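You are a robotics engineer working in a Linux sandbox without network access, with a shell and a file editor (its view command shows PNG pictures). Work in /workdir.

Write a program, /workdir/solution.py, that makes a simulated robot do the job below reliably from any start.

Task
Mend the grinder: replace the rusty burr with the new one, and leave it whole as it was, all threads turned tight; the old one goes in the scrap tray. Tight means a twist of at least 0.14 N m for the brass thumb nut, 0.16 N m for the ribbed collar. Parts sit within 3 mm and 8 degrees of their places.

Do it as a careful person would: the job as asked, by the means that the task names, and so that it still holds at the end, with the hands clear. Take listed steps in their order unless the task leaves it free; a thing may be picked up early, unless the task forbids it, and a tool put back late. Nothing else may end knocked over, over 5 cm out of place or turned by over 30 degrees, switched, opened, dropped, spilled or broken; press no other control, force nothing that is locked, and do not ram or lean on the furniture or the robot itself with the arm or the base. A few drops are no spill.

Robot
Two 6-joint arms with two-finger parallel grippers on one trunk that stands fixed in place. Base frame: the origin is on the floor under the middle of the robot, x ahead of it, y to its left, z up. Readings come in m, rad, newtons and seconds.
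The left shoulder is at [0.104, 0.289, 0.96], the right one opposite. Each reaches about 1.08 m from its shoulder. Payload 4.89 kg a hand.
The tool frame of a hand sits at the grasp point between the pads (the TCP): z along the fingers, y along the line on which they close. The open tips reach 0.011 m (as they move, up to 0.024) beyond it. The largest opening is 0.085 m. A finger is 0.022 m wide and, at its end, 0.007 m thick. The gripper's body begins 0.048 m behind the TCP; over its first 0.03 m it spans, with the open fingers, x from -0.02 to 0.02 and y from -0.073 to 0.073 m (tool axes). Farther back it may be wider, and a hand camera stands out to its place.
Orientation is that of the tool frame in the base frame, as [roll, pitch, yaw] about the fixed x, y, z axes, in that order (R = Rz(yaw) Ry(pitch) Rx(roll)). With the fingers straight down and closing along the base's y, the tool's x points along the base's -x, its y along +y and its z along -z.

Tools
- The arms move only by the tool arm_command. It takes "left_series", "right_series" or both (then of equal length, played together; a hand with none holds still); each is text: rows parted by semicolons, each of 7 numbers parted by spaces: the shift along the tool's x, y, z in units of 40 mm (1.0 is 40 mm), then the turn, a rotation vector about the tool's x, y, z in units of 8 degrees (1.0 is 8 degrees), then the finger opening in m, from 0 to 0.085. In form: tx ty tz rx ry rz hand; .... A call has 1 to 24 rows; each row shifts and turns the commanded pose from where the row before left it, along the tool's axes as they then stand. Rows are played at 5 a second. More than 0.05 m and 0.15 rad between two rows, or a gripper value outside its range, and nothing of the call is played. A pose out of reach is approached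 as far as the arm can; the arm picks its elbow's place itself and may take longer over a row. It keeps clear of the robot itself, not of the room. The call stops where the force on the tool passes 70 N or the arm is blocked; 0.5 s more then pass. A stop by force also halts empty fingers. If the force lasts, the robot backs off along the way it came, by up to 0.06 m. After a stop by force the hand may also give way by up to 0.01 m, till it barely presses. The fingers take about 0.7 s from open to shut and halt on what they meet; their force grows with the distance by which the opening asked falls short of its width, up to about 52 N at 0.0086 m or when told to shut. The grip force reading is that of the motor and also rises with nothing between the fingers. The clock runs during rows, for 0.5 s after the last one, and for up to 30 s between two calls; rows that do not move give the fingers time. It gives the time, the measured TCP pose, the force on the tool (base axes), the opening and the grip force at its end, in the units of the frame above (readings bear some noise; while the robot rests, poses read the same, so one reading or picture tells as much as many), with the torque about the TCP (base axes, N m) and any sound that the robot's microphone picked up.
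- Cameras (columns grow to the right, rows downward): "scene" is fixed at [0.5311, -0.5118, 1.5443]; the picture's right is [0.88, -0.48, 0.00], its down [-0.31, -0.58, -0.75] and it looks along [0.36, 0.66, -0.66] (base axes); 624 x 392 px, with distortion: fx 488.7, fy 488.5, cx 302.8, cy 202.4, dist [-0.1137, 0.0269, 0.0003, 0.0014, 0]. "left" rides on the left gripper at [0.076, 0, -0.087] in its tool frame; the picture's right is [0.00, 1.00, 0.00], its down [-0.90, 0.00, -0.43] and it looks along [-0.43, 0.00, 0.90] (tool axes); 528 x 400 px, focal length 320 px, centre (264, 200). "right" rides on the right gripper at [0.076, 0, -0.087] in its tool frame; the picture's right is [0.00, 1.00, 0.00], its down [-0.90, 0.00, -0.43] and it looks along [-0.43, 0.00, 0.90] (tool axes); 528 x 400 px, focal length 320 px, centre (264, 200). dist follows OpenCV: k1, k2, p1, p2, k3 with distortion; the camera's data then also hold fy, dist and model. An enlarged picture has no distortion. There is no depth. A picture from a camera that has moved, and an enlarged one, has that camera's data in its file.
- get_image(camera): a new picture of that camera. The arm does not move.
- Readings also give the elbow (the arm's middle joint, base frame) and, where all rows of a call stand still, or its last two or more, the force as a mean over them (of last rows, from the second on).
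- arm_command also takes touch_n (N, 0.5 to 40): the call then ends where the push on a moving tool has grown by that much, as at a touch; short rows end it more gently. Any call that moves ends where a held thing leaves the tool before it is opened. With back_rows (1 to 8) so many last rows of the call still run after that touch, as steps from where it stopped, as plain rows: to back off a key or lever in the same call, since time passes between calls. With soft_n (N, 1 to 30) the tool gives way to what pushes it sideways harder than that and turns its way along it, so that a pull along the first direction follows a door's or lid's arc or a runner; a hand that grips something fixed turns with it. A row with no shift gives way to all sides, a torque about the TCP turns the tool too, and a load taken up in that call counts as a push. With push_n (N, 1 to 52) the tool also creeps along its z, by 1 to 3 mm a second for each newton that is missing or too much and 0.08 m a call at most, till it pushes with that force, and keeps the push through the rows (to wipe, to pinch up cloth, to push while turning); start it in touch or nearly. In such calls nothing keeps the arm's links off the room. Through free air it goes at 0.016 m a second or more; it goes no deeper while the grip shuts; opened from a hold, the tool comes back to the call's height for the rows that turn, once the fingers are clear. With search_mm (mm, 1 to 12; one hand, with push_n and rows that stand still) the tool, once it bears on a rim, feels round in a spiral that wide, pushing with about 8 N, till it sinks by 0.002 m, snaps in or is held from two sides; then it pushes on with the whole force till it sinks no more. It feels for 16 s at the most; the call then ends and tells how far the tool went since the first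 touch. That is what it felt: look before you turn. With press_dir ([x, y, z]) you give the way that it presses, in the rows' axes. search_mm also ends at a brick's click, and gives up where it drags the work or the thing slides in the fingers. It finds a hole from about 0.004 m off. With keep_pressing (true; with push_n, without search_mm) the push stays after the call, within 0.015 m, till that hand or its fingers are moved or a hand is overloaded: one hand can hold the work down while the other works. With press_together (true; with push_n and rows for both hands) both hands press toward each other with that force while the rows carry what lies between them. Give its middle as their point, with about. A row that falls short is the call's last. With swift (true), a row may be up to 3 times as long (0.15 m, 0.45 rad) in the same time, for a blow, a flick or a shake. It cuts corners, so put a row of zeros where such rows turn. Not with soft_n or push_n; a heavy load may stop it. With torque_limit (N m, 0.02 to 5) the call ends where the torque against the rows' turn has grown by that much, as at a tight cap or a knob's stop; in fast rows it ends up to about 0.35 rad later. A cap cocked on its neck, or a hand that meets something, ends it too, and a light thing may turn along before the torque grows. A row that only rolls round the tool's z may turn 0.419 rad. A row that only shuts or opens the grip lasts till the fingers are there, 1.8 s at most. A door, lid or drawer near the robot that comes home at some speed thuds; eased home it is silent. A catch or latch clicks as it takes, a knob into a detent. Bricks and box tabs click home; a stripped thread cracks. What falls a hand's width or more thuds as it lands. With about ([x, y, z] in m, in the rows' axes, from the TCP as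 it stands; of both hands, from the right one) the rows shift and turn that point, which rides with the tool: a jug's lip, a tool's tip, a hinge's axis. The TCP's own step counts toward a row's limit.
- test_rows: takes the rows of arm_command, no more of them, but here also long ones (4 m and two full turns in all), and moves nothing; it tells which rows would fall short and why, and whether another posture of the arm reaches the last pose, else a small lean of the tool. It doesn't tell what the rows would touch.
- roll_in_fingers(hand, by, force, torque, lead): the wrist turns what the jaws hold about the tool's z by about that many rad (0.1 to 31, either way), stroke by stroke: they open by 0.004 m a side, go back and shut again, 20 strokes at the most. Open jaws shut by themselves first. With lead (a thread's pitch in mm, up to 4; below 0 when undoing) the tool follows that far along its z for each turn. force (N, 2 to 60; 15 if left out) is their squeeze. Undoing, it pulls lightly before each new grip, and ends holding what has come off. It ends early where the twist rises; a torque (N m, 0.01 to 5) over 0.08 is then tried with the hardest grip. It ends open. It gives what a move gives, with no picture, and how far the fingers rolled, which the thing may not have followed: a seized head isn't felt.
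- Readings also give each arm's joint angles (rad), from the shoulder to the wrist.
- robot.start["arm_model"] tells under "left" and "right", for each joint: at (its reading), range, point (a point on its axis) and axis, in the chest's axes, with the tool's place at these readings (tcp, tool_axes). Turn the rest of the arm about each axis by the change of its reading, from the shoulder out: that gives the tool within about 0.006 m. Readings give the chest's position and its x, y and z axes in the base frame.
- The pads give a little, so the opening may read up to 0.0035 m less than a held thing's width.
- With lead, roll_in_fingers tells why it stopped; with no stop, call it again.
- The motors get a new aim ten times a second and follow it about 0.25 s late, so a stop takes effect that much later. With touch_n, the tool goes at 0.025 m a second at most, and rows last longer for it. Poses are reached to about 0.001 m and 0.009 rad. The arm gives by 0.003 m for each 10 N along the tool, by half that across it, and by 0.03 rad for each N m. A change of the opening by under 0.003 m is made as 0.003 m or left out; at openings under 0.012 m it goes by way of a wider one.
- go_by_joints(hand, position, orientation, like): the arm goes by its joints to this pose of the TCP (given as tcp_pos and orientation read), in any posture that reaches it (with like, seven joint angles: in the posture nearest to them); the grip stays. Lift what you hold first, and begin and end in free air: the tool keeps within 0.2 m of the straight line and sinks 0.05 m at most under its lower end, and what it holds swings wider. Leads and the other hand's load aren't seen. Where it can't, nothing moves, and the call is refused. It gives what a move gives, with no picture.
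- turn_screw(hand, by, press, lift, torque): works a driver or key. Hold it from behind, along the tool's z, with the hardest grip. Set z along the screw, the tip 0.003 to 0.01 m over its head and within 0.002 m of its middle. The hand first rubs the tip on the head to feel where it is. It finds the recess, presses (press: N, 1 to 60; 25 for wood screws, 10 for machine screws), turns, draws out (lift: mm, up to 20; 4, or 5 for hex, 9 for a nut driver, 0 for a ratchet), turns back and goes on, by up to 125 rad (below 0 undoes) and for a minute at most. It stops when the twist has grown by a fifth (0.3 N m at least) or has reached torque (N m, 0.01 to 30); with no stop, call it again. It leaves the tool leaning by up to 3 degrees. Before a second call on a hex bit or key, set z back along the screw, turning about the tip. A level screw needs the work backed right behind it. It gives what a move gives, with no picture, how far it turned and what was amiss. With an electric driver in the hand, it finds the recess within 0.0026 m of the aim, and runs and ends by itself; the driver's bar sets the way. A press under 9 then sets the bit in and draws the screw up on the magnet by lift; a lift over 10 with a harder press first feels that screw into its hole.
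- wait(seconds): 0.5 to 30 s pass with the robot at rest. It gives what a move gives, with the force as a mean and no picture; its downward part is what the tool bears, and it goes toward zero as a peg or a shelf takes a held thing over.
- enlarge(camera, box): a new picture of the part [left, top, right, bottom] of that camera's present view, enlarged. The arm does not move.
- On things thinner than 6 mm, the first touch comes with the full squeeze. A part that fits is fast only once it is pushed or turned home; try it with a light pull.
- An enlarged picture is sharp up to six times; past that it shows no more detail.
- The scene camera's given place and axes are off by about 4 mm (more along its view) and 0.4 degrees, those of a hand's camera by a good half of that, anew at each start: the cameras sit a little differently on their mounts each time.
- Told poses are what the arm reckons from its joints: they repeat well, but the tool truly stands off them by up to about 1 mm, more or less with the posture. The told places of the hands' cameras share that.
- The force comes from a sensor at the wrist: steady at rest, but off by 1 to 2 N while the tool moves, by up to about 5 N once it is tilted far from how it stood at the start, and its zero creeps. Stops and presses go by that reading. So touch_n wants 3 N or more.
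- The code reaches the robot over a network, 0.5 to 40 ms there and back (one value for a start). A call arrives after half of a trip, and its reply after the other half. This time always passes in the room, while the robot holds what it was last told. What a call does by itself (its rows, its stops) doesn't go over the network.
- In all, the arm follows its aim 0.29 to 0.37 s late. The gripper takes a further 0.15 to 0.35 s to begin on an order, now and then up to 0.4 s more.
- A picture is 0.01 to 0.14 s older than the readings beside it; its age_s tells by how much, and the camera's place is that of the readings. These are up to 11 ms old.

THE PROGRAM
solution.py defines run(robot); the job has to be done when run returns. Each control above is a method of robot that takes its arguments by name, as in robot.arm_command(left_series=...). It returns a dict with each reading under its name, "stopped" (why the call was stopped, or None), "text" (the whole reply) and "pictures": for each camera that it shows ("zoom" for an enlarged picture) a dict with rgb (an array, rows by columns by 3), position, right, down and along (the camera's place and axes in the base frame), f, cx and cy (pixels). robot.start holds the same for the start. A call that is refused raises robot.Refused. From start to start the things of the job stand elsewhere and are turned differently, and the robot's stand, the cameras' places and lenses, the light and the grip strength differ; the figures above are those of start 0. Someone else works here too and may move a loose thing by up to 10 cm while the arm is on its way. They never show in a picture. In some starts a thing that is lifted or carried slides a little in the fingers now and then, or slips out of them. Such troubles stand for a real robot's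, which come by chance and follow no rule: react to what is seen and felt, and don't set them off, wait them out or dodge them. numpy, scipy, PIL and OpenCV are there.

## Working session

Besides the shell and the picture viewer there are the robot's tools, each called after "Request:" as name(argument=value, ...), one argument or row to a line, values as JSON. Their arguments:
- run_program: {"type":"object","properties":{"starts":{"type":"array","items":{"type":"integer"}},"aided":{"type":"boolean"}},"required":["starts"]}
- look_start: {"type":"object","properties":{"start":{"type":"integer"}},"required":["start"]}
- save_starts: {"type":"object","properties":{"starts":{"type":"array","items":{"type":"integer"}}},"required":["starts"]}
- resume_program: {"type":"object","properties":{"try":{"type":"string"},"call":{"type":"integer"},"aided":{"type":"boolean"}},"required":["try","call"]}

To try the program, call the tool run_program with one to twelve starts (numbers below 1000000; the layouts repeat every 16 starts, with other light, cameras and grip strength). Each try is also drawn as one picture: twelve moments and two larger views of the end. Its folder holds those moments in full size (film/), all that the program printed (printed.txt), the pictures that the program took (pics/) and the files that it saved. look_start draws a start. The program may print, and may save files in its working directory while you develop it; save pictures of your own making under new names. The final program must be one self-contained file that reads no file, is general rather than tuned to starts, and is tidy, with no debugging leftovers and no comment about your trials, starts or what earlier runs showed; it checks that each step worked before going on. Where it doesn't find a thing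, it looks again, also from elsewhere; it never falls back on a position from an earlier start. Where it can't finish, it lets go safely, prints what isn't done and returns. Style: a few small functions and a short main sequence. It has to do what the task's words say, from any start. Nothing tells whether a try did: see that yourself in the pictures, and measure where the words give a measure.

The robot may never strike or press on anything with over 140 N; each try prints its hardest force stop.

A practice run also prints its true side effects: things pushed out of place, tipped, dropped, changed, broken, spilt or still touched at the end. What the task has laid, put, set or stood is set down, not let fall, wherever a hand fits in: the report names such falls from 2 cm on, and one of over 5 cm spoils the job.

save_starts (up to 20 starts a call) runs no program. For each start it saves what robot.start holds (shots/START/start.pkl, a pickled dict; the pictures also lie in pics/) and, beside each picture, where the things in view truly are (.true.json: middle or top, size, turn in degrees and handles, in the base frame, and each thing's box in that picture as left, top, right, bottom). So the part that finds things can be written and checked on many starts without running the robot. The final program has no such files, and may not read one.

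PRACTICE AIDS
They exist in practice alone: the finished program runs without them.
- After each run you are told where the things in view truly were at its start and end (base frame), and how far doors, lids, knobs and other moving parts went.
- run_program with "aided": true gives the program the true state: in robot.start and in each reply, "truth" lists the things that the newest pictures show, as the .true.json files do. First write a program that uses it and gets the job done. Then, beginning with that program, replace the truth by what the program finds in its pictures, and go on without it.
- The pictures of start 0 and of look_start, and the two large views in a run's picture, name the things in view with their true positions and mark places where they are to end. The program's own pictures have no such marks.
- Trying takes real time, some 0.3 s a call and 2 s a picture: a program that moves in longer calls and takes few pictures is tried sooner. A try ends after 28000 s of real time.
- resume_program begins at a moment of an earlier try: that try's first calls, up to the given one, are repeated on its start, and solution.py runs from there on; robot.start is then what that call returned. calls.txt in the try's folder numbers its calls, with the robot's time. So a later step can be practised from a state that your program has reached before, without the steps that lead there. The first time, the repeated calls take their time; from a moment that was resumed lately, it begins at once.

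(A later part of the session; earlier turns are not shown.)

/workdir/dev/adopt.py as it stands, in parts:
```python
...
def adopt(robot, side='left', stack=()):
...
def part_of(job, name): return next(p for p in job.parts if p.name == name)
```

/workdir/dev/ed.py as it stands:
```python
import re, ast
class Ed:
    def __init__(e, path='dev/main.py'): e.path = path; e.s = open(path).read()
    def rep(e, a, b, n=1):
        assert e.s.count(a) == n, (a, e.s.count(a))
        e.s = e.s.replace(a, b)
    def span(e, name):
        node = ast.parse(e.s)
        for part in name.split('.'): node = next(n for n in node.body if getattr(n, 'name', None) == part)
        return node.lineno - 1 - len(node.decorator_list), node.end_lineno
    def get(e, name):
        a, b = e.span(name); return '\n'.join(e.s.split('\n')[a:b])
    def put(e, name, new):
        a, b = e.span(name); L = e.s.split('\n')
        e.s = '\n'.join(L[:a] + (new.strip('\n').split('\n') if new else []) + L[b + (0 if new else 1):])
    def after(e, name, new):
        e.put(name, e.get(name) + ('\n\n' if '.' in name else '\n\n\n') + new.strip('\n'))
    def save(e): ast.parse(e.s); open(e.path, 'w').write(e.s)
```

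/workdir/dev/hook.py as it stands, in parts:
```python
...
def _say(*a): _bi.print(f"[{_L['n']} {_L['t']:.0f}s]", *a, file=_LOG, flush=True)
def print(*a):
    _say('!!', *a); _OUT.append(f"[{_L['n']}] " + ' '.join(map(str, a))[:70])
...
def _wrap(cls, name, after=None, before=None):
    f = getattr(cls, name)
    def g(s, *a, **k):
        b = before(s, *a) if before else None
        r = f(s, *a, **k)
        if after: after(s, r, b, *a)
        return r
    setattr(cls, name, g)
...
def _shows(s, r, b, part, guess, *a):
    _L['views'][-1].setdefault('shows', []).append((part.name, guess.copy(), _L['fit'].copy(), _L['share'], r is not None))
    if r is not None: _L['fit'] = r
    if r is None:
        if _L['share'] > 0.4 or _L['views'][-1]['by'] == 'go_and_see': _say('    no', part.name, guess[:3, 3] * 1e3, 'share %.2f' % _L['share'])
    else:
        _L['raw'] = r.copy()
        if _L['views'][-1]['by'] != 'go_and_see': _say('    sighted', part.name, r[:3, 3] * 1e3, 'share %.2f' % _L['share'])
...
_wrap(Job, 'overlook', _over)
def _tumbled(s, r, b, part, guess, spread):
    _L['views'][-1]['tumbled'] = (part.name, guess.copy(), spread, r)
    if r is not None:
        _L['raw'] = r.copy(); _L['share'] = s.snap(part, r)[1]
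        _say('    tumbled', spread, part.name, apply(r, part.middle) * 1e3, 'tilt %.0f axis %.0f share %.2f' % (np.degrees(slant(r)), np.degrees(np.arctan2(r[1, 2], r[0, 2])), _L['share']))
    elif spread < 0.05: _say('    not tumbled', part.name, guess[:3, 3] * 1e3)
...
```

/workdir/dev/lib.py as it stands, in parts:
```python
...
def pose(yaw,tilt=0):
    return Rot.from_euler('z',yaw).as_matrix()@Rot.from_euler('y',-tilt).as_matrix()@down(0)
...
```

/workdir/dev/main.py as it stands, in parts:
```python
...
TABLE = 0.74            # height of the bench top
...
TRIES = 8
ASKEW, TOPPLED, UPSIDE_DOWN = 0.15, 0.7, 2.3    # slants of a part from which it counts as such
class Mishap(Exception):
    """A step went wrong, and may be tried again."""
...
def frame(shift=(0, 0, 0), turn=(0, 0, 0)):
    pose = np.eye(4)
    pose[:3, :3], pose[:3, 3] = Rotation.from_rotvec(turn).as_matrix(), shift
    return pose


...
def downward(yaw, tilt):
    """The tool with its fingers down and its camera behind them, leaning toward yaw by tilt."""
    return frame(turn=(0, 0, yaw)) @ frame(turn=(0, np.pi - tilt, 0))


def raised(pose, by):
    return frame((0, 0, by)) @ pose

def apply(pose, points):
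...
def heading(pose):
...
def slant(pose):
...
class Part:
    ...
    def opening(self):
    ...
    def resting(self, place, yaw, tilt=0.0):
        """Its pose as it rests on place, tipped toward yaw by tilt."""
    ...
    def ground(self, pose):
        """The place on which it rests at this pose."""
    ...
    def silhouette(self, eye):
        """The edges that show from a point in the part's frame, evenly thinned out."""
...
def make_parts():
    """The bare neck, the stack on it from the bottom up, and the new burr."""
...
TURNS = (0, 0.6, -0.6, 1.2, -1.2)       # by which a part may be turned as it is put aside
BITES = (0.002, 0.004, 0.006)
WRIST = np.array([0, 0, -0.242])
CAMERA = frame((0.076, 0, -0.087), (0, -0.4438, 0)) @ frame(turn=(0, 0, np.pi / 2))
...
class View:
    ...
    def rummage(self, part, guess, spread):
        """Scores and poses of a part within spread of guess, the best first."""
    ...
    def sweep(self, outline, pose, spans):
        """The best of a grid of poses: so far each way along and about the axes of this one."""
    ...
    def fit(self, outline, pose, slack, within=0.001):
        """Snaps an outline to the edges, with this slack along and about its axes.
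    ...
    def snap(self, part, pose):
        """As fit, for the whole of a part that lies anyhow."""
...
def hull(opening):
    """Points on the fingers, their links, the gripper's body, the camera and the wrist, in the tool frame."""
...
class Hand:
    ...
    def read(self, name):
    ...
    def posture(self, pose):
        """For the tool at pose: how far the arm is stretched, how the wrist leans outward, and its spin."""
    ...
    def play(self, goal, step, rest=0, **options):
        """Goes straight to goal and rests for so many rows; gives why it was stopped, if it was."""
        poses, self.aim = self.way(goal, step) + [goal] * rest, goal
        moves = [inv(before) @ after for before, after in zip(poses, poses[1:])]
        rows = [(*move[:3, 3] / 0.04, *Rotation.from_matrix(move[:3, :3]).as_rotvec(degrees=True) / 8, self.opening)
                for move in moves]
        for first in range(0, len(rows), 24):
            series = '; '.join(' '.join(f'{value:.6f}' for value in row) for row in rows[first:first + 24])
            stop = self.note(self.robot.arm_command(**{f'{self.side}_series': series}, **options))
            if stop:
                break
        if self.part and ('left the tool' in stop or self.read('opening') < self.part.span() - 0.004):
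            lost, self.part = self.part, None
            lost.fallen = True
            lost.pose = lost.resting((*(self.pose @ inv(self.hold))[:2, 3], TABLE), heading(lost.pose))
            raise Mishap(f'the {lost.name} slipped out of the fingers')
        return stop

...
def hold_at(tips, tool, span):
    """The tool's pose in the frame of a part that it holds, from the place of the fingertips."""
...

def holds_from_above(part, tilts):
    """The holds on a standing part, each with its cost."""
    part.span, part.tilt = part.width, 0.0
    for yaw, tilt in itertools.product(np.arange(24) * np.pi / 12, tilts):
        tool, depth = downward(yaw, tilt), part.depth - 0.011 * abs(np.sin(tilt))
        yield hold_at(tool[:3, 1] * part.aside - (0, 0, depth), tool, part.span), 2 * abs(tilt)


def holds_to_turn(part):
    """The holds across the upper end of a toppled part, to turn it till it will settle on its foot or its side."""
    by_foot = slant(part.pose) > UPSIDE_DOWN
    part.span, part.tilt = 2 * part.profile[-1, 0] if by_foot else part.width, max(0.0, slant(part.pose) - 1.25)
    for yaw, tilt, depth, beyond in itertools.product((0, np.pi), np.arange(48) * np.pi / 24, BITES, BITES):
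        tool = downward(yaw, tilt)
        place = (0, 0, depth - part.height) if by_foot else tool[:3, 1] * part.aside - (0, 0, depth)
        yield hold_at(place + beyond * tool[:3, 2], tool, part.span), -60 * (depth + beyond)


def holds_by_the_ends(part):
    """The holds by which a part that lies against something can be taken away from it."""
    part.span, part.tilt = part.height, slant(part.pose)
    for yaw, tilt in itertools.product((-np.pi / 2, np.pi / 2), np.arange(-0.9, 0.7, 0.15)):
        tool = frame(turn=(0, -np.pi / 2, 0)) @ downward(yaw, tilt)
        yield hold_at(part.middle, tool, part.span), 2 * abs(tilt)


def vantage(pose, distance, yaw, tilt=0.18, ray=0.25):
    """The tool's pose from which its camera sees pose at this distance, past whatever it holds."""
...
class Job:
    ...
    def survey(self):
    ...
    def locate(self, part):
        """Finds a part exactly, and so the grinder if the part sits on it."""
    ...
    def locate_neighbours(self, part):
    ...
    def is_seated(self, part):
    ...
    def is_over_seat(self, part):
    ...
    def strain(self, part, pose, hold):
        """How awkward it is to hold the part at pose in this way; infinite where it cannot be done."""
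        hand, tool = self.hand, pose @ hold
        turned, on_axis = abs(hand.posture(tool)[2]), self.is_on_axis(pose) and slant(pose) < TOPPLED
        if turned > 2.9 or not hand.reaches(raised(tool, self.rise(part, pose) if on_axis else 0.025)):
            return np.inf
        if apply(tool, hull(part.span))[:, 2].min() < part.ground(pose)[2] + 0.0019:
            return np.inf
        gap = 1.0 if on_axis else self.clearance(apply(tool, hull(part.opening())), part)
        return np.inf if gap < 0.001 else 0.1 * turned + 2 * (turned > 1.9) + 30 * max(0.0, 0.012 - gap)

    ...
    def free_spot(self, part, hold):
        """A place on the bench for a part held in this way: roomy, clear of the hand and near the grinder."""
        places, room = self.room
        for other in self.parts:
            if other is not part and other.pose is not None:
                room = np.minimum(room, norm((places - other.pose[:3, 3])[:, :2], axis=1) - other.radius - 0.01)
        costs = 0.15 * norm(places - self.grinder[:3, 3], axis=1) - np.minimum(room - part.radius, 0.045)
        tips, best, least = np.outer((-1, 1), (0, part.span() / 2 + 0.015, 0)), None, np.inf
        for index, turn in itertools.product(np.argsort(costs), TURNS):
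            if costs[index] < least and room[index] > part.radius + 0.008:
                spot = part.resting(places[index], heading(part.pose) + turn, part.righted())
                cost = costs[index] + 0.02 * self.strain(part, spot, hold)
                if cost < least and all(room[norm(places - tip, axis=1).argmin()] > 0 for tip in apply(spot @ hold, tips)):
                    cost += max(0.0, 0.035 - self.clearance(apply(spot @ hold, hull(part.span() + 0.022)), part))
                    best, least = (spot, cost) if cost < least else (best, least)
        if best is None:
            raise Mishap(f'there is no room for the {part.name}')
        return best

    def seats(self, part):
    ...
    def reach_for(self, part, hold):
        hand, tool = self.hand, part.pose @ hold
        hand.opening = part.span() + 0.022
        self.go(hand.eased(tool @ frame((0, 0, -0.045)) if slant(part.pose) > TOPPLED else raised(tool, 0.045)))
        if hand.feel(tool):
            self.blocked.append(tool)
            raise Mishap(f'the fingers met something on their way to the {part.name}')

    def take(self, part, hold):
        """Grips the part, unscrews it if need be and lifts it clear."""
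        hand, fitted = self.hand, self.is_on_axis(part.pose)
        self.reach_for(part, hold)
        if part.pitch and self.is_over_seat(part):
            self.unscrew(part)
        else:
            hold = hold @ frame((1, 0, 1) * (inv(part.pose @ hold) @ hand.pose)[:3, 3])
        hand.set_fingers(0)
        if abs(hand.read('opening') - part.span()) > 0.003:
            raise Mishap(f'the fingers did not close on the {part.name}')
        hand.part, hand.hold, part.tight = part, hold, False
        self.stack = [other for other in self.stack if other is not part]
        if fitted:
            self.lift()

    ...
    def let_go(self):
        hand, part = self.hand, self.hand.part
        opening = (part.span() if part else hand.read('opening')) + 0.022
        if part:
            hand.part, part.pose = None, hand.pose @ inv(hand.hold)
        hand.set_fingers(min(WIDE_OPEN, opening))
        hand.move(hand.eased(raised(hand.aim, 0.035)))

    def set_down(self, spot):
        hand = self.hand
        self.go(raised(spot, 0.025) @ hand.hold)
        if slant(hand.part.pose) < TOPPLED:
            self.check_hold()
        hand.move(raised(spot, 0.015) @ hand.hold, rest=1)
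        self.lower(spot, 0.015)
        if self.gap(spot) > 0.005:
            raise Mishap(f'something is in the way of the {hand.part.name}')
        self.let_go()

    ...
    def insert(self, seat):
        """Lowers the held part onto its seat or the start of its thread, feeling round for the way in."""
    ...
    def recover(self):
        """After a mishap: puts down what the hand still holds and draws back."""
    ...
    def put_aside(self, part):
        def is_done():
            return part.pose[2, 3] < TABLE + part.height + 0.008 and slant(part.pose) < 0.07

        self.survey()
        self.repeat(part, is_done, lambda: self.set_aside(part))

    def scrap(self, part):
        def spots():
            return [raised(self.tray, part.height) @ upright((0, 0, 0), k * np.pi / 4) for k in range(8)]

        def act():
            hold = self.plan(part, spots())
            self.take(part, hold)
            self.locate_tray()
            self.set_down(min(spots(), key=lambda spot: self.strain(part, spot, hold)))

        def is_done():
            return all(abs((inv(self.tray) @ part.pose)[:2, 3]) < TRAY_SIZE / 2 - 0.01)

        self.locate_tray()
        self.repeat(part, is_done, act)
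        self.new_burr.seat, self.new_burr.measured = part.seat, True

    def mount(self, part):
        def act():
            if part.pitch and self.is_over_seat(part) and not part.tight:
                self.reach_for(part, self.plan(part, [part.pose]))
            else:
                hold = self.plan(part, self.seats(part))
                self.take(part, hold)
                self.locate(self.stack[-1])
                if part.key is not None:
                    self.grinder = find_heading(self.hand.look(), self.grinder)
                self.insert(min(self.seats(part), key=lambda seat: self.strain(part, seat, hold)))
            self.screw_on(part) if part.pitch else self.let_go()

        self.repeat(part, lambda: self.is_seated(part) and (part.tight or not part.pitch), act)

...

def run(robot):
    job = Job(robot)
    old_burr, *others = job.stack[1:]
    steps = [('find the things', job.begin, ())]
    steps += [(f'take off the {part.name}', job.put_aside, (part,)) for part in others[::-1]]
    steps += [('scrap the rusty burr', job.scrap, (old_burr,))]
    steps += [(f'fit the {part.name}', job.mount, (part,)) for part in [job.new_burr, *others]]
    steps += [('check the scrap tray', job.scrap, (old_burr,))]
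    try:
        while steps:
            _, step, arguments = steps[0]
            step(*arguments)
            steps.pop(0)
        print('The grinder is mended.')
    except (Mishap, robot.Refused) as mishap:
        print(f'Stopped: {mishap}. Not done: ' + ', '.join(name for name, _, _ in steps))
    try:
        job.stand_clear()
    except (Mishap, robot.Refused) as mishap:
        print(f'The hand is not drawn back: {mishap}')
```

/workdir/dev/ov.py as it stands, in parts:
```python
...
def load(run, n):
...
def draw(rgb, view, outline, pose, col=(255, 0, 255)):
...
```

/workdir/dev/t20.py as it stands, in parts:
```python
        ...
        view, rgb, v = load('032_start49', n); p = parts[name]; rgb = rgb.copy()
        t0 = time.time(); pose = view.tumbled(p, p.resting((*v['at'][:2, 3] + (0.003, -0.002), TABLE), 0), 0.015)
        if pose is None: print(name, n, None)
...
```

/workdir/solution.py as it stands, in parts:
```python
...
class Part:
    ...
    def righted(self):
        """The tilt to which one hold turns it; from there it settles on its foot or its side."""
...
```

```bash
cd /workdir; cat > /tmp/e.py <<'EOF'
import sys; sys.path.insert(0, 'dev')
from ed import Ed
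e = Ed()
e.rep("self.part.span() - 0.004", "self.part.span - 0.004")
e.put('holds_from_above', '''
def holds_from_above(part, tilts):
    """The holds on a standing part, each with its cost."""
    part.span, part.tilt, holds = part.width, 0.0, []
    for yaw, tilt in itertools.product(np.arange(24) * np.pi / 12, tilts):
        tool, depth = downward(yaw, tilt), part.depth - 0.011 * abs(np.sin(tilt))
        holds.append((hold_at(tool[:3, 1] * part.aside - (0, 0, depth), tool, part.span), 2 * abs(tilt)))
    return holds
''')
e.put('holds_to_turn', '''
def holds_to_turn(part):
    """The holds across the upper end of a toppled part, to turn it till it will settle on its foot or its side."""
    by_foot, holds = slant(part.pose) > UPSIDE_DOWN, []
    part.span, part.tilt = 2 * part.profile[-1, 0] if by_foot else part.width, max(0.0, slant(part.pose) - 1.25)
    for yaw, tilt, depth, beyond in itertools.product((0, np.pi), np.arange(48) * np.pi / 24, BITES, BITES):
        tool = downward(yaw, tilt)
        place = (0, 0, depth - part.height) if by_foot else tool[:3, 1] * part.aside - (0, 0, depth)
        holds.append((hold_at(place + beyond * tool[:3, 2], tool, part.span), -60 * (depth + beyond)))
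    return holds
''')
e.put('holds_by_the_ends', '''
def holds_by_the_ends(part):
    """The holds by which a part that lies against something can be taken away from it."""
    part.span, part.tilt, holds = part.height, slant(part.pose), []
    for yaw, tilt in itertools.product((-np.pi / 2, np.pi / 2), LEANS):
        tool = frame(turn=(0, -np.pi / 2, 0)) @ downward(yaw, tilt)
        holds.append((hold_at(part.middle + 0.003 * tool[:3, 2], tool, part.span), 2 * abs(tilt)))
    return holds
''')
e.rep("BITES = (0.002, 0.004, 0.006)\n", "BITES = (0.002, 0.004, 0.006)           # how far the fingertips may overlap the end of a toppled part\nLEANS = np.arange(-10, 11) * 0.09       # the tilts of the tool at which a part may be gripped\n")
e.put('Job.plan', '''
    def plan(self, part, holds, goals):
        """The cost of the easiest hold that serves to take the part and to put it at one of the goals, and that hold."""
        least, best = np.inf, None
        for hold, cost in holds:
            cost += self.strain(part, part.pose, hold)
            cost += sum(0.3 * (norm(part.pose @ hold - tool) < 0.9) for tool in self.blocked)
            if cost < least:
                cost += min(self.strain(part, goal, hold) for goal in goals)
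                least, best = (cost, hold) if cost < least else (least, best)
        return least, best
''')
e.put('Job.plan_turn', '''
    def plan_rescue(self, part):
        """A hold on a part that has toppled or stands in a tight spot."""
        tilt, place, (x, y, _) = slant(part.pose), part.ground(part.pose), part.pose[:3, 2]
        yaws = np.arange(12) * np.pi / 6 if tilt > np.pi - ASKEW else [np.arctan2(y, x)]

        def option(kind, yaw):
            part.pose = part.resting(place, yaw, tilt)
            holds = kind(part)
            goals = [part.resting((*place[:2], TABLE + 0.25), yaw + turn, part.tilt) for turn in TURNS]
            return *self.plan(part, holds, goals), part.pose

        hold = self.plan(part, holds_from_above(part, LEANS), [part.pose])[1] if tilt < TOPPLED else None
        for kind in (holds_to_turn, holds_by_the_ends):
            if hold is None and tilt > TOPPLED:
                _, hold, part.pose = min((option(kind, yaw) for yaw in yaws), key=lambda option: option[0])
        if hold is None:
            raise Mishap(f'the fingers cannot get at the {part.name}')
        return hold
''')
e.rep("part.span() / 2 + 0.015", "part.span / 2 + 0.015")
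e.rep("heading(part.pose) + turn, part.righted())", "heading(part.pose) + turn, part.tilt)")
e.rep("hull(part.span() + 0.022)", "hull(part.opening())")
e.rep("hand.opening = part.span() + 0.022", "hand.opening = part.opening()")
e.rep("tool @ frame((0, 0, -0.045)) if slant(part.pose) > TOPPLED else raised(tool, 0.045)", "tool @ frame((0, 0, -0.045)) if part.aside and slant(part.pose) > TOPPLED else raised(tool, 0.045)")
e.rep("hand.read('opening') - part.span())", "hand.read('opening') - part.span)")
e.rep("opening = (part.span() if part else hand.read('opening')) + 0.022", "opening = (part.span if part else hand.read('opening')) + 0.022")
e.put('Job.set_aside', '''
    def set_aside(self, part, hold):
        spot = self.free_spot(part, hold)
        self.take(part, hold)
        self.set_down(spot)
''')
e.put('Job.repeat', '''
    def attempt(self, part, goals, act):
        """Acts on a part with a hold that suits one of the goals; where there is none, gives it a better stand."""
        holds = holds_from_above(part, [0] if part.pitch else [tilt for tilt in LEANS if 0 <= tilt < 0.6])
        _, hold = self.plan(part, holds if slant(part.pose) < ASKEW else [], goals)
        if hold is None:
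            self.survey()
            self.set_aside(part, self.plan_rescue(part))
        else:
            act(hold)

    def repeat(self, part, is_done, goals, act):
        """Acts on a part till a look at it shows that the step is done."""
        self.blocked = []
        for _ in range(TRIES):
            try:
                self.locate(part)
                if is_done():
                    return
                self.attempt(part, goals(), act)
            except Mishap as mishap:
                print(mishap)
                self.recover()
                if self.blocked:
                    self.locate_neighbours(part)
        self.locate(part)
        if not is_done():
            raise Mishap(f'giving up on the {part.name}')
''')
e.rep("self.repeat(part, is_done, lambda: self.set_aside(part))", "self.repeat(part, is_done, lambda: [part.pose], lambda hold: self.set_aside(part, hold))")
e.rep("""        def act():
            hold = self.plan(part, spots())
""", """        def act(hold):
""")
e.rep("self.repeat(part, is_done, act)", "self.repeat(part, is_done, spots, act)")
e.rep("""        def act():
            if part.pitch and self.is_over_seat(part) and not part.tight:
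                self.reach_for(part, self.plan(part, [part.pose]))
            else:
                hold = self.plan(part, self.seats(part))
""", """        def act(hold):
            if part.pitch and self.is_over_seat(part) and not part.tight:
                self.reach_for(part, hold)
            else:
""")
e.rep("        self.repeat(part, lambda: self.is_seated(part) and (part.tight or not part.pitch), act)", """        def is_done():
            return self.is_seated(part) and (part.tight or not part.pitch)

        self.repeat(part, is_done, lambda: self.seats(part), act)""")
e.save()
h = Ed('dev/hook.py'); h.s = h.s.replace("'go_and_see'", "'inspect'").replace("def _tumbled(s, r, b, part, guess, spread):", "def _tumbled(s, r, b, part, guess, spread, may_be):")
h.s = h.s.replace("def run(robot):\n    t0", "_wrap(Job, 'plan_rescue', lambda s, r, b, part: _say('  rescue', part.name, 'slant %.0f -> %.0f span %.1f tool tilt %.0f in part %.0f' % (np.degrees(slant(part.pose)), np.degrees(part.tilt), part.span * 1e3, np.degrees(np.pi - slant(part.pose @ r)), np.degrees(np.pi - slant(r))), 'spin %.2f' % s.hand.posture(part.pose @ r)[2]))\ndef run(robot):\n    t0"); h.save()
h = Ed('dev/inject.py'); h.s = h.s.replace("span()", "span"); h.save()
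EOF
python3 /tmp/e.py; sed -i 's/TABLE), 0), 0.015)/TABLE), 0), 0.015, lambda pose: True)/' dev/t20.py; grep -n "span()\|righted\|easiest" dev/main.py; python3 -m pyflakes dev/main.py; python3 dev/t20.py; python3 dev/t14.py 026 033
```

```text
806:        """The cost of the easiest hold that serves to take the part and to put it at one of the goals, and that hold."""
thumb nut 84 share 0.96/0.86 tilt 90 axis -109 [ 1.1 -0.7 -0.5] 0.8s
thumb nut 102 share 0.78/0.69 tilt 86 axis -110 [ 0.6 -0.5 -0.1] 0.8s
thumb nut 104 share 0.87/0.76 tilt 90 axis -108 [ 1.4  0.1 -0.5] 0.9s
new burr 85 share 0.78/0.39 tilt 101 axis -126 [ 1.3 -1.1 -0.5] 0.9s
new burr 108 share 0.63/0.39 tilt 96 axis -127 [ 0.1 -0.3  0. ] 1.2s
new burr 110 share 0.71/0.54 tilt 103 axis -124 [ 0.9  0.8 -0.1] 1.0s
collar 87 None
collar 120 share 0.91/0.58 tilt 180 axis -52 [1.2 1.2 0.5] 1.3s
collar 122 share 0.91/0.61 tilt 180 axis -30 [1.3 1.3 0.6] 1.0s
hopper 88 share 0.73/0.21 tilt 65 axis 104 [1.3 0.5 0.6] 0.8s
hopper 126 share 0.65/0.24 tilt 64 axis 104 [1.6 0.5 0.2] 0.8s
hopper 128 share 0.85/0.27 tilt 64 axis 104 [1.4 0.8 0.6] 0.8s
ring burr 86 share 0.81/0.79 tilt 0 axis 180 [1.1 0.4 0.7] 1.2s
ring burr 114 share 0.77/0.78 tilt 179 axis -32 [0.9 0.7 0.7] 1.0s
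ring burr 116 share 0.84/0.80 tilt 1 axis -163 [1.4 1.  0.7] 1.2s
026_start44 54 hopper 0 true -1.3 err 4.2 share 0.43
026_start44 54 hopper 0.005 true -1.3 err 4.2 share 0.44
lid 52 err mean 0.68 sd 0.61 share min 0.52 med 0.74
hopper 54 err mean 0.15 sd 1.06 share min 0.43 med 0.70
collar 54 err mean 0.48 sd 0.83 share min 0.59 med 0.85
ring burr 52 err mean -0.08 sd 0.85 share min 0.80 med 0.89
thumb nut 52 err mean -0.31 sd 0.61 share min 0.77 med 0.86
rusty burr 28 err mean -0.27 sd 0.88 share min 0.70 med 0.77
new burr 26 err mean -0.13 sd 0.61 share min 0.60 med 0.77
python3.13: No module named pyflakes
```

```bash
cd /workdir; grep -n "hold lid" runs/033_start*/log.txt; python3 - <<'EOF'
import sys, pickle; sys.path.insert(0, 'dev')
from main import *
from ov import load, draw
np.set_printoptions(precision=2, suppress=True)
vs = pickle.load(open('runs/033_start5/views.pkl','rb'))
for v in vs:
    if v['by']=='check_hold' and v['held']=='lid': print(v['n'], v['truth'] and [t for t in v['truth'] if 'lid' in t['name']], (v['tool']@inv(v['hold']))[:3,3])
parts = {p.name: p for p in make_parts()}
view, rgb, v = load('032_start49', 87); p = parts['collar']
g = p.resting((*v['at'][:2, 3] + (0.003, -0.002), TABLE), 0)
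for s, pose in view.rummage(p, g, 0.015)[:8]:
    q, sh = view.snap(p, pose); print('%.2f %.2f' % (s, sh), np.degrees([slant(pose), slant(q)]), (apply(pose, p.middle) - v['at'][:3,3])*1e3)
EOF
```

```text
runs/033_start0/log.txt:9:[34 44s]   hold lid in tool [ 0.08  0.   26.46] changed [-0.    0.   -0.44] turn 0.0 share 0.77 op 0.0224 ff 51.7
runs/033_start2/log.txt:9:[34 41s]   hold lid in tool [-0.86 -0.   27.04] changed [ 0.    0.   -0.47] turn 0.0 share 0.77 op 0.0228 ff 37.5
runs/033_start5/log.txt:9:[34 42s]   hold lid in tool [-0.26  0.   25.97] changed [-0.    0.   -3.04] turn 0.0 share 0.48 op 0.0224 ff 37.5
runs/033_start5/log.txt:13:[43 55s]   hold lid in tool [-0.26  0.   22.93] changed [ 0.   -0.   12.35] turn 0.0 share 0.50 op 0.0224 ff 37.5
34 [{'name': 'hopper lid', 'centre': [0.727, 0.015, 0.778], 'size': [0.086, 0.086, 0.028], 'yaw': -51.0, 'tilt': 5, 'foot_top_z': [0.759, 0.797]}, {'name': 'spares box lid flap', 'centre': [0.83, -0.364, 0.741], 'handles': [[0.83, -0.352, 0.741]], 'moves': 'turns', 'axis': [1.0, 0.0, 0.0], 'pivot': [0.83, -0.384, 0.741], 'now': 0.0, 'shut_open': [90.0, 0.0]}] [0.73 0.02 0.77]
43 [{'name': 'hopper lid', 'centre': [0.694, 0.235, 0.774], 'size': [0.086, 0.086, 0.028], 'yaw': -151.0, 'tilt': 7, 'foot_top_z': [0.753, 0.795]}] [0.7  0.23 0.77]
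2.68 0.33 [101.   100.15] [ -5.54 -12.24  13.7 ]
2.58 0.43 [180.   175.79] [ 1.29 -2.    0.5 ]
2.58 0.43 [180.   175.79] [ 1.29 -2.    0.5 ]
2.55 0.36 [90.   94.75] [-3.83 -7.12 10.7 ]
2.45 0.38 [0.   3.35] [ 1.29 -2.    0.5 ]
2.45 0.37 [0.   3.35] [ 1.29 -2.    0.5 ]
2.41 0.35 [101.   104.73] [ -7.24 -15.66  13.7 ]
2.31 0.31 [180.   179.19] [-14.07 -29.32   0.5 ]
```

View /workdir/dev/o.png

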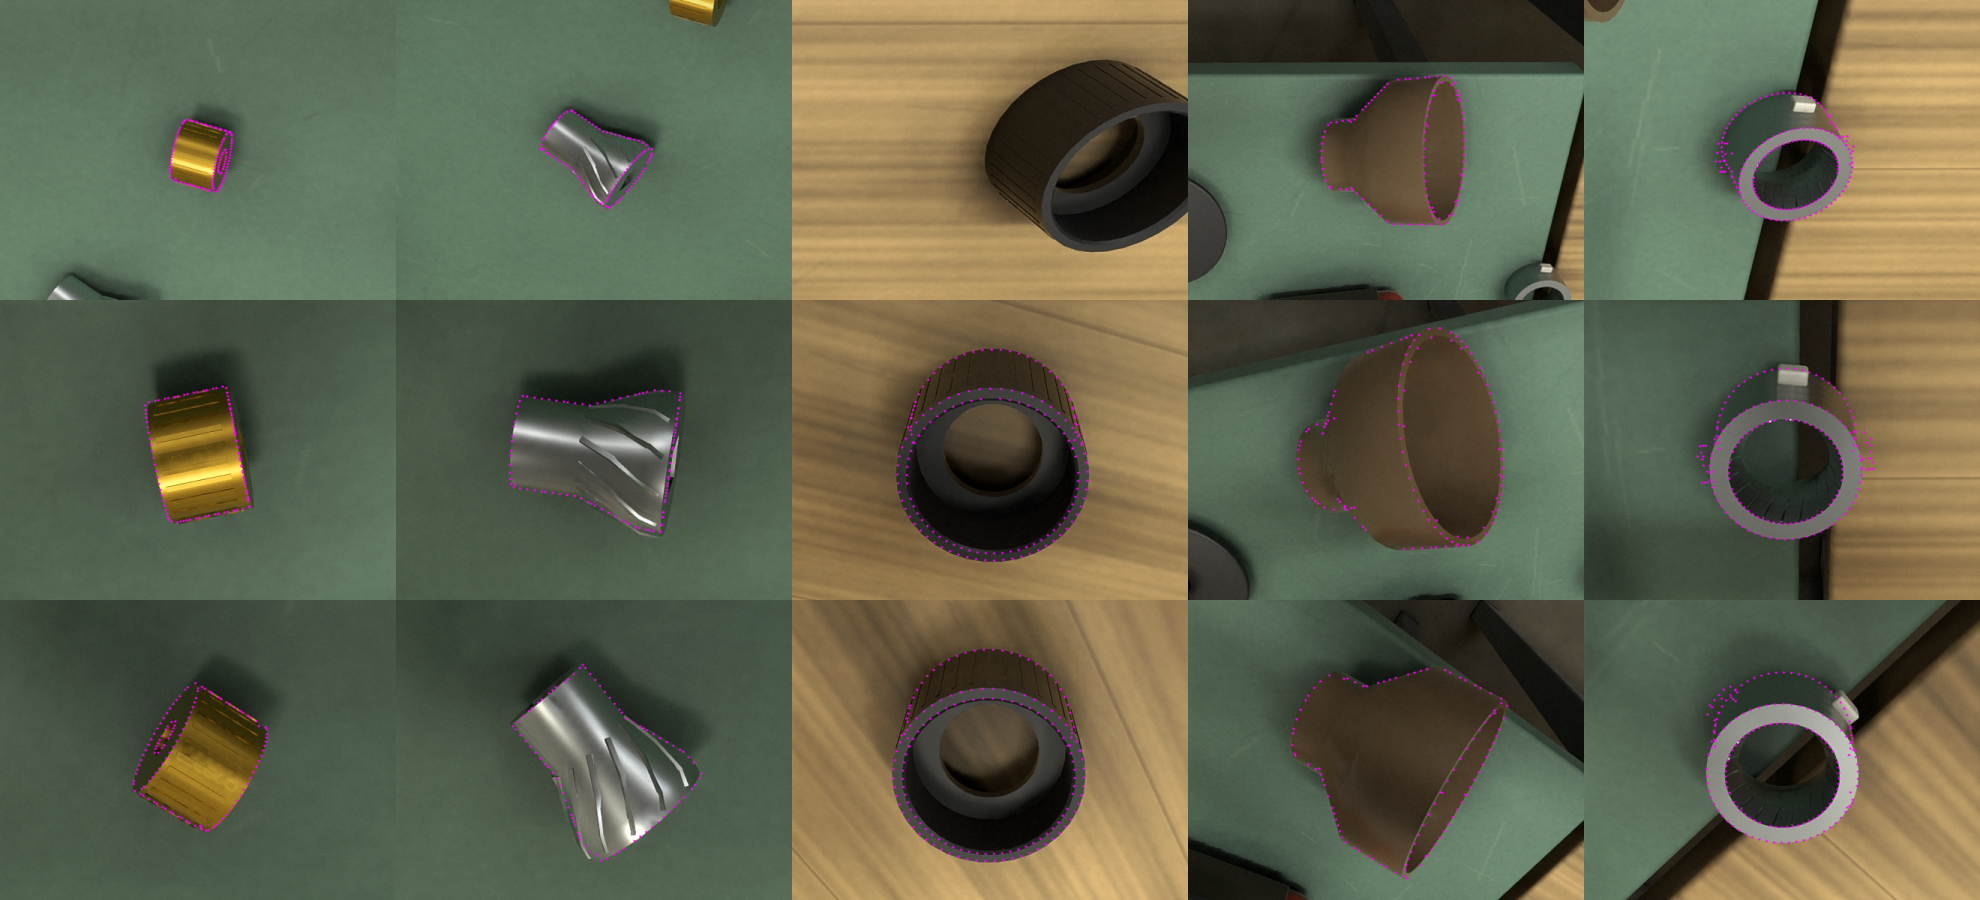

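```bash
cd /workdir; sed -n 1,24p runs/033_start5/log.txt | cut -c1-260; python3 - <<'EOF'
import sys, pickle; sys.path.insert(0, 'dev')
from main import *
from ov import load, draw
from PIL import Image
np.set_printoptions(precision=2, suppress=True)
p = {p.name: p for p in make_parts()}['lid']; ims=[]
for n in (34, 43):
    view, rgb, v = load('033_start5', n); pose = v['tool'] @ inv(v['hold']); rgb = rgb.copy()
    print(pose[:3,3]*1e3, np.degrees(slant(pose)), np.degrees(np.pi-slant(v['tool'])))
    draw(rgb, view, p.silhouette(apply(inv(pose), view.camera[:3,3])), pose); ims.append(rgb)
Image.fromarray(np.hstack([cv2.resize(i,(800,606)) for i in ims])).save('dev/o.png')
EOF
```

```text
[3 6s] calibrate left True [-1.41  1.41  0.38]
[6 8s]     sighted lid [820.52 125.13 932.73] share 0.90
[10 11s] located lid [817.47 124.95 935.12] sl 0.6 share 1.00 vs expected  err [  0.47   0.95 -19.88] yaw -90.0 true -120.0 tilt 0 SEATED G -90.0
[15 15s]     sighted new burr [894.55 -15.87 767.53] share 0.87
[20 20s] located new burr [894.09 -14.54 769.56] sl 0.1 share 1.00 vs expected  err [ 0.09  0.46 -0.44] yaw -171.6 true 9.0 tilt 0  G -120.4
[20 20s] ===== put_aside lid
[25 27s] located lid [817.32 124.8  935.03] sl 0.6 share 1.00 vs expected [-0.15 -0.15 -0.08] err [  0.32   0.8  -19.97] yaw -120.6 true -120.0 tilt 0 SEATED G -120.6
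[29 34s]   took lid tilt 0 op 0.0228 ff 38.1
[34 42s]   hold lid in tool [-0.26  0.   25.97] changed [-0.    0.   -3.04] turn 0.0 share 0.48 op 0.0224 ff 37.5
[36 44s]   lower gap 7.0 F [-0.2, -0.9, 1.3]
[36 44s] !! something is in the way of the lid
[36 44s] RECOVER holding lid [0.7266, 0.0152, 0.7784] ff 37.7
[43 55s]   hold lid in tool [-0.26  0.   22.93] changed [ 0.   -0.   12.35] turn 0.0 share 0.50 op 0.0224 ff 37.5
[45 58s]   lower gap -3.3 F [-0.4, -0.8, 2.3]
[49 62s] located lid [696.98 236.52 747.58] sl 2.3 share 0.85 vs expected [-0.18  2.13  2.36] err [  1.98   0.52 -20.42] yaw -154.6 true -151.0 tilt 0  G -90.0
[49 62s] ===== put_aside hopper
[54 69s] located hopper [817.35 124.91 933.57] sl 0.2 share 1.00 vs expected [ 0.03  0.11 -0.43] err [ 0.35  0.91 -0.43] yaw -119.8 true -120.0 tilt 0 SEATED G -119.8
[58 76s]   took hopper tilt 0 op 0.0041 ff 34.6
[61 81s]   SOUND ['heard: thud']
[62 82s]   SOUND ['heard: thud']
[62 82s] INJECTED DROP hopper [0.6937, 0.0375, 0.8892]
[62 82s] !! the hopper slipped out of the fingers
[62 82s] RECOVER holding None [0.6937, 0.0375, 0.8892] ff 30.4
[66 88s]     no hopper [726.49  14.57 890.25] share 0.09
[726.86  15.28 773.43] 0.263139667458135 0.263139667458131
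[696.68 234.51 772.87] 0.03395654940474044 0.033956549404732854
```

View /workdir/dev/o.png

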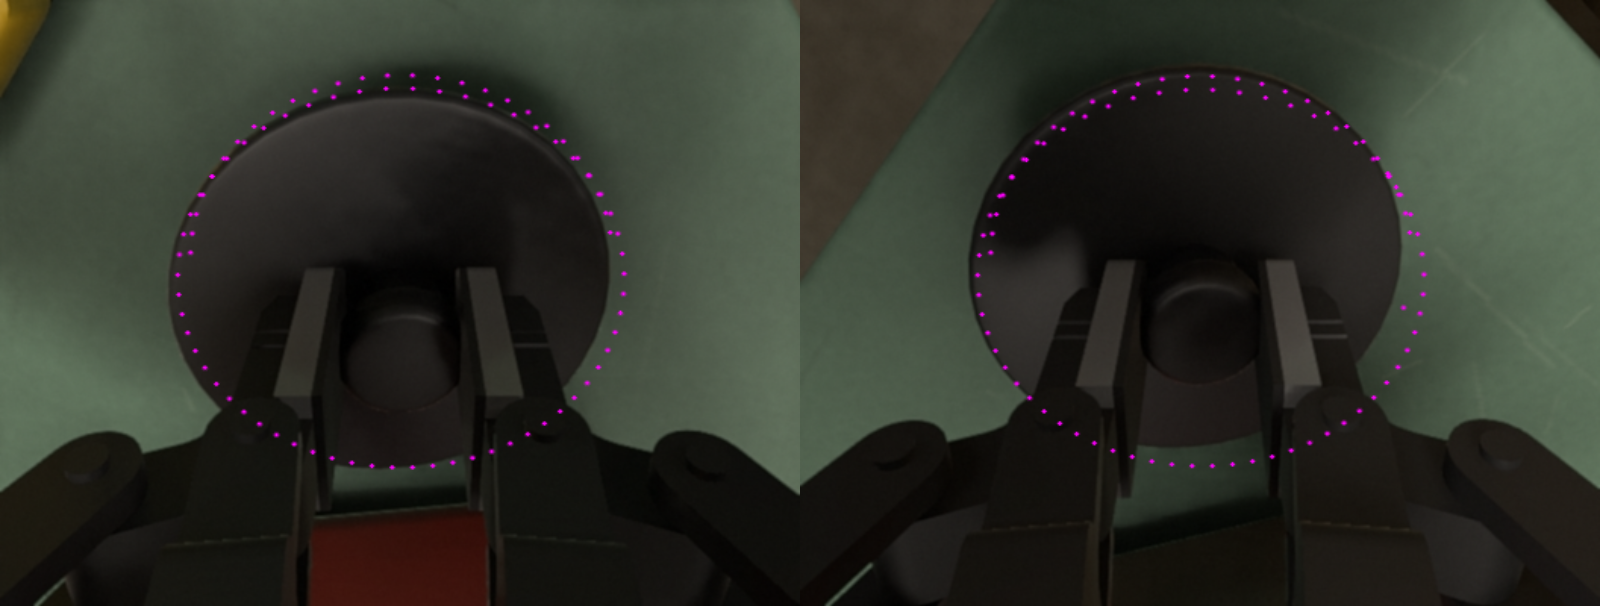

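```bash
cd /workdir; cat > dev/t21.py <<'EOF'
"""offline check of check_hold variants"""
import sys, glob, pickle; sys.path.insert(0, 'dev')
from main import *
from ov import load
np.set_printoptions(precision=1, suppress=True)
N = {'thumb nut': 'brass thumb nut', 'collar': 'ribbed collar', 'hopper': 'bean hopper', 'lid': 'hopper lid'}
parts = {p.name: p for p in make_parts()}; res = {}
for run in sorted(sum((glob.glob(f'runs/{r}_*') for r in sys.argv[1:]), [])):
    try: views = pickle.load(open(run + '/views.pkl', 'rb'))
    except Exception: continue
    for v in views:
        if v['by'] != 'check_hold' or not v['truth']: continue
        t = [t for t in v['truth'] if t['name'] == N.get(v['held'], v['held'])]
        if not t: continue
        t = t[0]; part = parts[v['held']]; pose = v['tool'] @ inv(v['hold'])
        try: view, rgb, _ = load(run[5:], v['n'])
        except Exception: continue
        true = t['centre'][2] + part.height / 2 - (0.00975 if v['held'] == 'lid' else 0) - pose[2, 3]
        out = []
        for k, outline in enumerate((part.outline, part.silhouette(apply(inv(pose), view.camera[:3, 3])))):
            seen = view.sweep(outline, raised(pose, -0.004), (0.0006, 0.0006, 0.007, 0, 0, 0))
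            seen, share = view.fit(outline, seen, (0.0005, 0.0005, 0.003, 0, 0, 0))
            err = ((seen - pose)[2, 3] - true) * 1e3
            res.setdefault((v['held'], k), []).append((err, share)); out.append((err, share))
        if abs(true) > 0.003 or t['tilt'] > 1 or max(abs(o[0]) for o in out) > 2.5: print(run[5:], v['n'], v['held'], 'tilt', t['tilt'], 'true %.1f' % (true * 1e3), ' | '.join('err %.1f share %.2f' % o for o in out))
for k, r in res.items():
    r = np.array(r); print(k, len(r), 'err mean %.2f sd %.2f' % (r[:, 0].mean(), r[:, 0].std()), 'share min %.2f med %.2f' % (r[:, 1].min(), np.median(r[:, 1])))
EOF
python3 dev/t21.py 019 020 021 022 023 024 025 026 033
```

```text
019_start16 76 collar tilt 1 true -3.4 err 0.8 share 0.78 | err 0.3 share 0.63
019_start16 119 thumb nut tilt 2 true -1.6 err -1.1 share 0.71 | err -1.3 share 0.68
019_start17 96 ring burr tilt 2 true -0.5 err -0.2 share 0.91 | err -0.4 share 0.72
019_start17 140 rusty burr tilt 2 true -1.1 err 0.2 share 0.75 | err 0.5 share 0.46
019_start19 144 rusty burr tilt 4 true 0.3 err -1.3 share 0.75 | err -0.6 share 0.42
019_start19 217 thumb nut tilt 180 true 0.8 err -0.9 share 0.66 | err -0.9 share 0.68
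019_start19 226 thumb nut tilt 180 true 0.2 err -0.3 share 0.61 | err -0.4 share 0.68
019_start19 241 thumb nut tilt 180 true 0.3 err -0.4 share 0.59 | err -0.4 share 0.64
019_start19 250 thumb nut tilt 180 true 1.1 err -1.3 share 0.62 | err -1.3 share 0.70
019_start19 265 thumb nut tilt 180 true 0.3 err -1.0 share 0.59 | err -0.9 share 0.61
019_start19 274 thumb nut tilt 180 true 0.6 err -1.4 share 0.57 | err -1.3 share 0.64
019_start19 289 thumb nut tilt 180 true -0.4 err -0.5 share 0.60 | err -0.4 share 0.61
019_start19 298 thumb nut tilt 180 true -0.1 err -0.9 share 0.59 | err -0.8 share 0.67
019_start19 313 thumb nut tilt 180 true 0.8 err -1.4 share 0.57 | err -1.3 share 0.58
019_start19 324 thumb nut tilt 179 true 1.2 err -1.4 share 0.58 | err -1.2 share 0.60
019_start21 76 collar tilt 1 true -3.7 err 0.6 share 0.90 | err 0.7 share 0.81
019_start22 197 new burr tilt 2 true -2.4 err 1.6 share 0.40 | err 1.8 share 0.37
019_start22 299 thumb nut tilt 180 true -0.3 err 0.2 share 0.59 | err 0.3 share 0.57
019_start22 308 thumb nut tilt 180 true 0.1 err -0.2 share 0.57 | err -0.1 share 0.59
019_start22 323 thumb nut tilt 180 true 0.1 err -0.0 share 0.63 | err -0.0 share 0.60
019_start22 346 thumb nut tilt 179 true -1.6 err 1.4 share 0.34 | err 0.8 share 0.61
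019_start22 361 thumb nut tilt 180 true -0.3 err -0.0 share 0.59 | err 0.1 share 0.58
019_start22 370 thumb nut tilt 180 true -0.1 err -0.2 share 0.59 | err -0.1 share 0.60
019_start22 385 thumb nut tilt 180 true -0.3 err 0.1 share 0.60 | err 0.1 share 0.59
019_start22 394 thumb nut tilt 180 true -0.0 err -0.1 share 0.58 | err -0.0 share 0.58
019_start22 409 thumb nut tilt 180 true -0.4 err -0.1 share 0.63 | err 0.0 share 0.57
019_start22 418 thumb nut tilt 180 true -0.3 err -0.4 share 0.59 | err -0.1 share 0.57
019_start23 76 collar tilt 1 true -3.5 err 0.5 share 0.74 | err 0.7 share 0.66
019_start24 76 collar tilt 1 true -3.1 err 0.2 share 0.67 | err 0.8 share 0.69
019_start24 140 rusty burr tilt 1 true -3.8 err -0.2 share 0.67 | err -0.2 share 0.38
019_start25 76 collar tilt 2 true -2.0 err -0.3 share 0.70 | err -0.1 share 0.73
019_start26 77 collar tilt 1 true -3.3 err 1.0 share 0.88 | err 1.0 share 0.76
019_start27 77 collar tilt 0 true -3.9 err 0.7 share 0.93 | err 0.8 share 0.82
019_start27 121 thumb nut tilt 1 true -5.0 err 0.9 share 0.88 | err 0.7 share 0.74
019_start30 77 collar tilt 1 true -3.3 err 0.6 share 0.84 | err 0.8 share 0.74
019_start30 120 thumb nut tilt 1 true -3.5 err 1.0 share 0.88 | err 0.1 share 0.69
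026_start18 76 collar tilt 1 true -3.3 err 0.9 share 0.80 | err 0.8 share 0.71
026_start25 120 thumb nut tilt 2 true -0.8 err -1.5 share 0.84 | err -1.5 share 0.70
026_start34 205 ring burr tilt 1 true -3.0 err -0.9 share 0.80 | err -0.6 share 0.76
026_start40 77 collar tilt 2 true -1.1 err 0.8 share 0.68 | err 0.8 share 0.62
026_start42 119 thumb nut tilt 1 true -3.1 err -0.4 share 0.87 | err -0.2 share 0.77
026_start44 54 hopper tilt 0 true -1.3 err 4.2 share 0.43 | err 4.2 share 0.48
026_start44 77 collar tilt 1 true -4.7 err 1.5 share 0.85 | err 1.5 share 0.79
026_start45 54 hopper tilt 0 true -5.7 err 0.7 share 0.71 | err 0.9 share 0.63
026_start45 77 collar tilt 1 true -4.5 err 0.8 share 0.80 | err 0.9 share 0.69
026_start45 122 thumb nut tilt 2 true -1.0 err 0.1 share 0.84 | err -0.2 share 0.65
026_start47 54 hopper tilt 0 true -3.5 err 0.5 share 0.69 | err 0.3 share 0.59
026_start49 76 collar tilt 1 true -4.4 err 1.4 share 0.85 | err 1.6 share 0.80
026_start49 271 lid tilt 0 true -2.5 err 2.2 share 0.77 | err 2.8 share 0.52
033_start0 136 collar tilt 0 true -3.4 err 1.8 share 0.60 | err 1.0 share 0.79
033_start2 76 collar tilt 1 true -5.1 err 0.3 share 0.75 | err 1.4 share 0.67
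033_start5 34 lid tilt 5 true -0.9 err 4.0 share 0.48 | err 3.7 share 0.52
033_start5 43 lid tilt 7 true -4.4 err -8.0 share 0.50 | err -1.8 share 0.51
033_start7 84 collar tilt 1 true -3.8 err 0.0 share 0.88 | err 0.3 share 0.70
('lid', 0) 47 err mean 0.75 sd 1.49 share min 0.48 med 0.75
('lid', 1) 47 err mean 0.91 sd 0.87 share min 0.43 med 0.62
('hopper', 0) 46 err mean 0.26 sd 0.87 share min 0.40 med 0.71
('hopper', 1) 46 err mean 0.27 sd 0.88 share min 0.45 med 0.62
('collar', 0) 45 err mean 0.59 sd 0.62 share min 0.60 med 0.84
('collar', 1) 45 err mean 0.64 sd 0.53 share min 0.62 med 0.76
('ring burr', 0) 46 err mean 0.09 sd 0.64 share min 0.80 med 0.90
('ring burr', 1) 46 err mean -0.18 sd 0.65 share min 0.54 med 0.75
('thumb nut', 0) 65 err mean -0.23 sd 0.69 share min 0.34 med 0.84
('thumb nut', 1) 65 err mean -0.21 sd 0.63 share min 0.57 med 0.72
('rusty burr', 0) 24 err mean -0.21 sd 0.75 share min 0.67 med 0.74
('rusty burr', 1) 24 err mean 0.06 sd 0.83 share min 0.37 med 0.43
('new burr', 0) 25 err mean -0.06 sd 0.54 share min 0.40 med 0.77
('new burr', 1) 25 err mean 0.38 sd 0.55 share min 0.33 med 0.46
```

```bash
cd /workdir; sed -i 's/if self.gap(spot) > 0.005:/if self.gap(spot) > 0.008:/' dev/main.py; cat dev/adopt.py; echo ----; cat dev/exp_lay.py; echo; tail -3 runs/032_start49/calls.txt | cut -c1-200; head -3 runs/032_start49/calls.txt | cut -c1-200; tail -12 runs/032_start49/log.txt | cut -c1-220
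```

```text
# ======== development: take up a resumed state from the truth ========
def adopt(robot, side='left', stack=()):
    start = dict(robot.get_image(camera='right')); pics = dict(start['pictures'])
    start = dict(robot.get_image(camera='left')); start['pictures'] = {**pics, **start['pictures']}
    robot.start = {**robot.wait(seconds=0.5), 'pictures': start['pictures']}
    job = Job(robot); job.hand = hand = Hand(robot, side)
    truth = {t['name']: t for t in robot.get_image(camera='scene')['truth'] + start['truth']}
    g = truth['coffee grinder']
    job.grinder = upright((*g['centre'][:2], TABLE), np.radians(g['yaw'])) @ frame((0, 0.0055, 0))
    job.stack = [job.neck] + [p for p in job.parts if p.name in stack]
    for n in (2, 3, 0):
        view = job.overlook(n); truth.update({t['name']: t for t in _L['last']['truth']})
    hand.calibrate(view); job.survey()
    for p in job.stack: p.pose = job.seat_of(p)
    for p in job.parts:
        t = truth.get(_NAME[p.name])
        if p not in job.stack and t: p.pose = upright((*t['centre'][:2], t['foot_top_z'][0] + p.height), heading(job.grinder)); p.measured = True
    return job
def part_of(job, name): return next(p for p in job.parts if p.name == name)
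----
def _run(robot):
    job = adopt(robot); hand = job.hand
    for name, (x, y), yaw in (('thumb nut', (0.70, 0.05), -1.9), ('new burr', (0.77, 0.0), -2.2), ('ring burr', (0.78, 0.44), 1.9), ('collar', (0.70, 0.56), 1.4), ('hopper', (0.72, 0.28), 1.75)):
        part = part_of(job, name); job.locate(part)
        hold = job.plan(part, [part.pose]); job.take(part, hold)
        mid = inv(hand.hold) @ frame((0, 0, -part.height / 2))
        tool = downward(yaw, -1.15); tool[:3, 3] = (x, y, TABLE + 0.06 + part.radius) - tool[:3, :3] @ mid[:3, 3]
        job.go(raised(tool, 0.15)); hand.move(tool)
        hand.feel(raised(tool, -0.08), 4); job.let_go(); hand.move(raised(hand.aim, 0.15))
        job.go(frame(hand.aim[:3, 3]) @ downward(0, 0))
    hand.set_fingers(WIDE_OPEN)
    _say('LAID')
    for n in range(4):
        job.overlook(n); truth = {t['name']: t for t in _L['last']['truth']}
        for name in ('thumb nut', 'new burr', 'ring burr', 'collar', 'hopper'):
            t = truth.get(_NAME[name]); part = part_of(job, name)
            if t: part.pose = upright(t['centre']); n < 2 and hand.look(part.pose, 2 * part.radius + 0.01)
            if n == 0: print(name, t and (t['centre'], t['tilt']))
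    for name in ('thumb nut', 'new burr', 'ring burr', 'collar', 'hopper'):
        part = part_of(job, name)
        for turn in (0, 0.8):
            job.go(vantage(part.pose, 0.2, hand.bearing(part.pose) + turn)); hand.look(part.pose, 1.3 * part.radius + 0.012)

272 709.4 s enlarge
273 711.7 s arm_command
274 711.7 s enlarge
1 3.3 s arm_command
2 5.2 s arm_command
3 5.2 s get_image
[46 588s]   took ring burr tilt 0 op 0.0408 ff 47.9
[56 610s] located collar [752.36 521.54 778.6 ] sl 0.1 share 0.96 vs expected [0.36 0.54 1.6 ] err [0.36 0.54 1.6 ] yaw -83.0 true -82.0 tilt 0  G -83.0
[59 617s]   took collar tilt 0 op 0.056 ff 48.3
[70 640s] located hopper [713.82 281.47 811.22] sl 0.2 share 1.00 vs expected [0.82 0.47 1.22] err [0.82 0.47 1.22] yaw -83.0 true -83.0 tilt 0  G -83.0
[73 646s]   took hopper tilt 0 op 0.0036 ff 44.4
[81 666s] LAID
[84 668s] !! thumb nut ([0.698, 0.043, 0.751], 90)
[85 668s] !! new burr ([0.762, -0.01, 0.752], 101)
[86 668s] !! ring burr ([0.783, 0.416, 0.752], 0)
[87 668s] !! collar ([0.706, 0.594, 0.758], 180)
[88 668s] !! hopper ([0.666, 0.295, 0.775], 63)
[128 712s] end; cpu 3
```

```bash
cd /workdir; cat > dev/exp_right.py <<'EOF'
def _run(robot):
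    job = adopt(robot)
    job.stack = [job.neck]
    for p in job.parts:
        if p.name not in ('lid', 'rusty burr'): p.fallen = True
    for name in ('new burr', 'thumb nut', 'ring burr', 'collar', 'hopper', 'lid'):
        try: job.mount(part_of(job, name))
        except Mishap as m: print('STOPPED', m); break
EOF
cat dev/main.py dev/hook.py dev/adopt.py dev/exp_right.py > solution.py; python3 -c "import ast; ast.parse(open('solution.py').read())"
```

```text
(no output)
```

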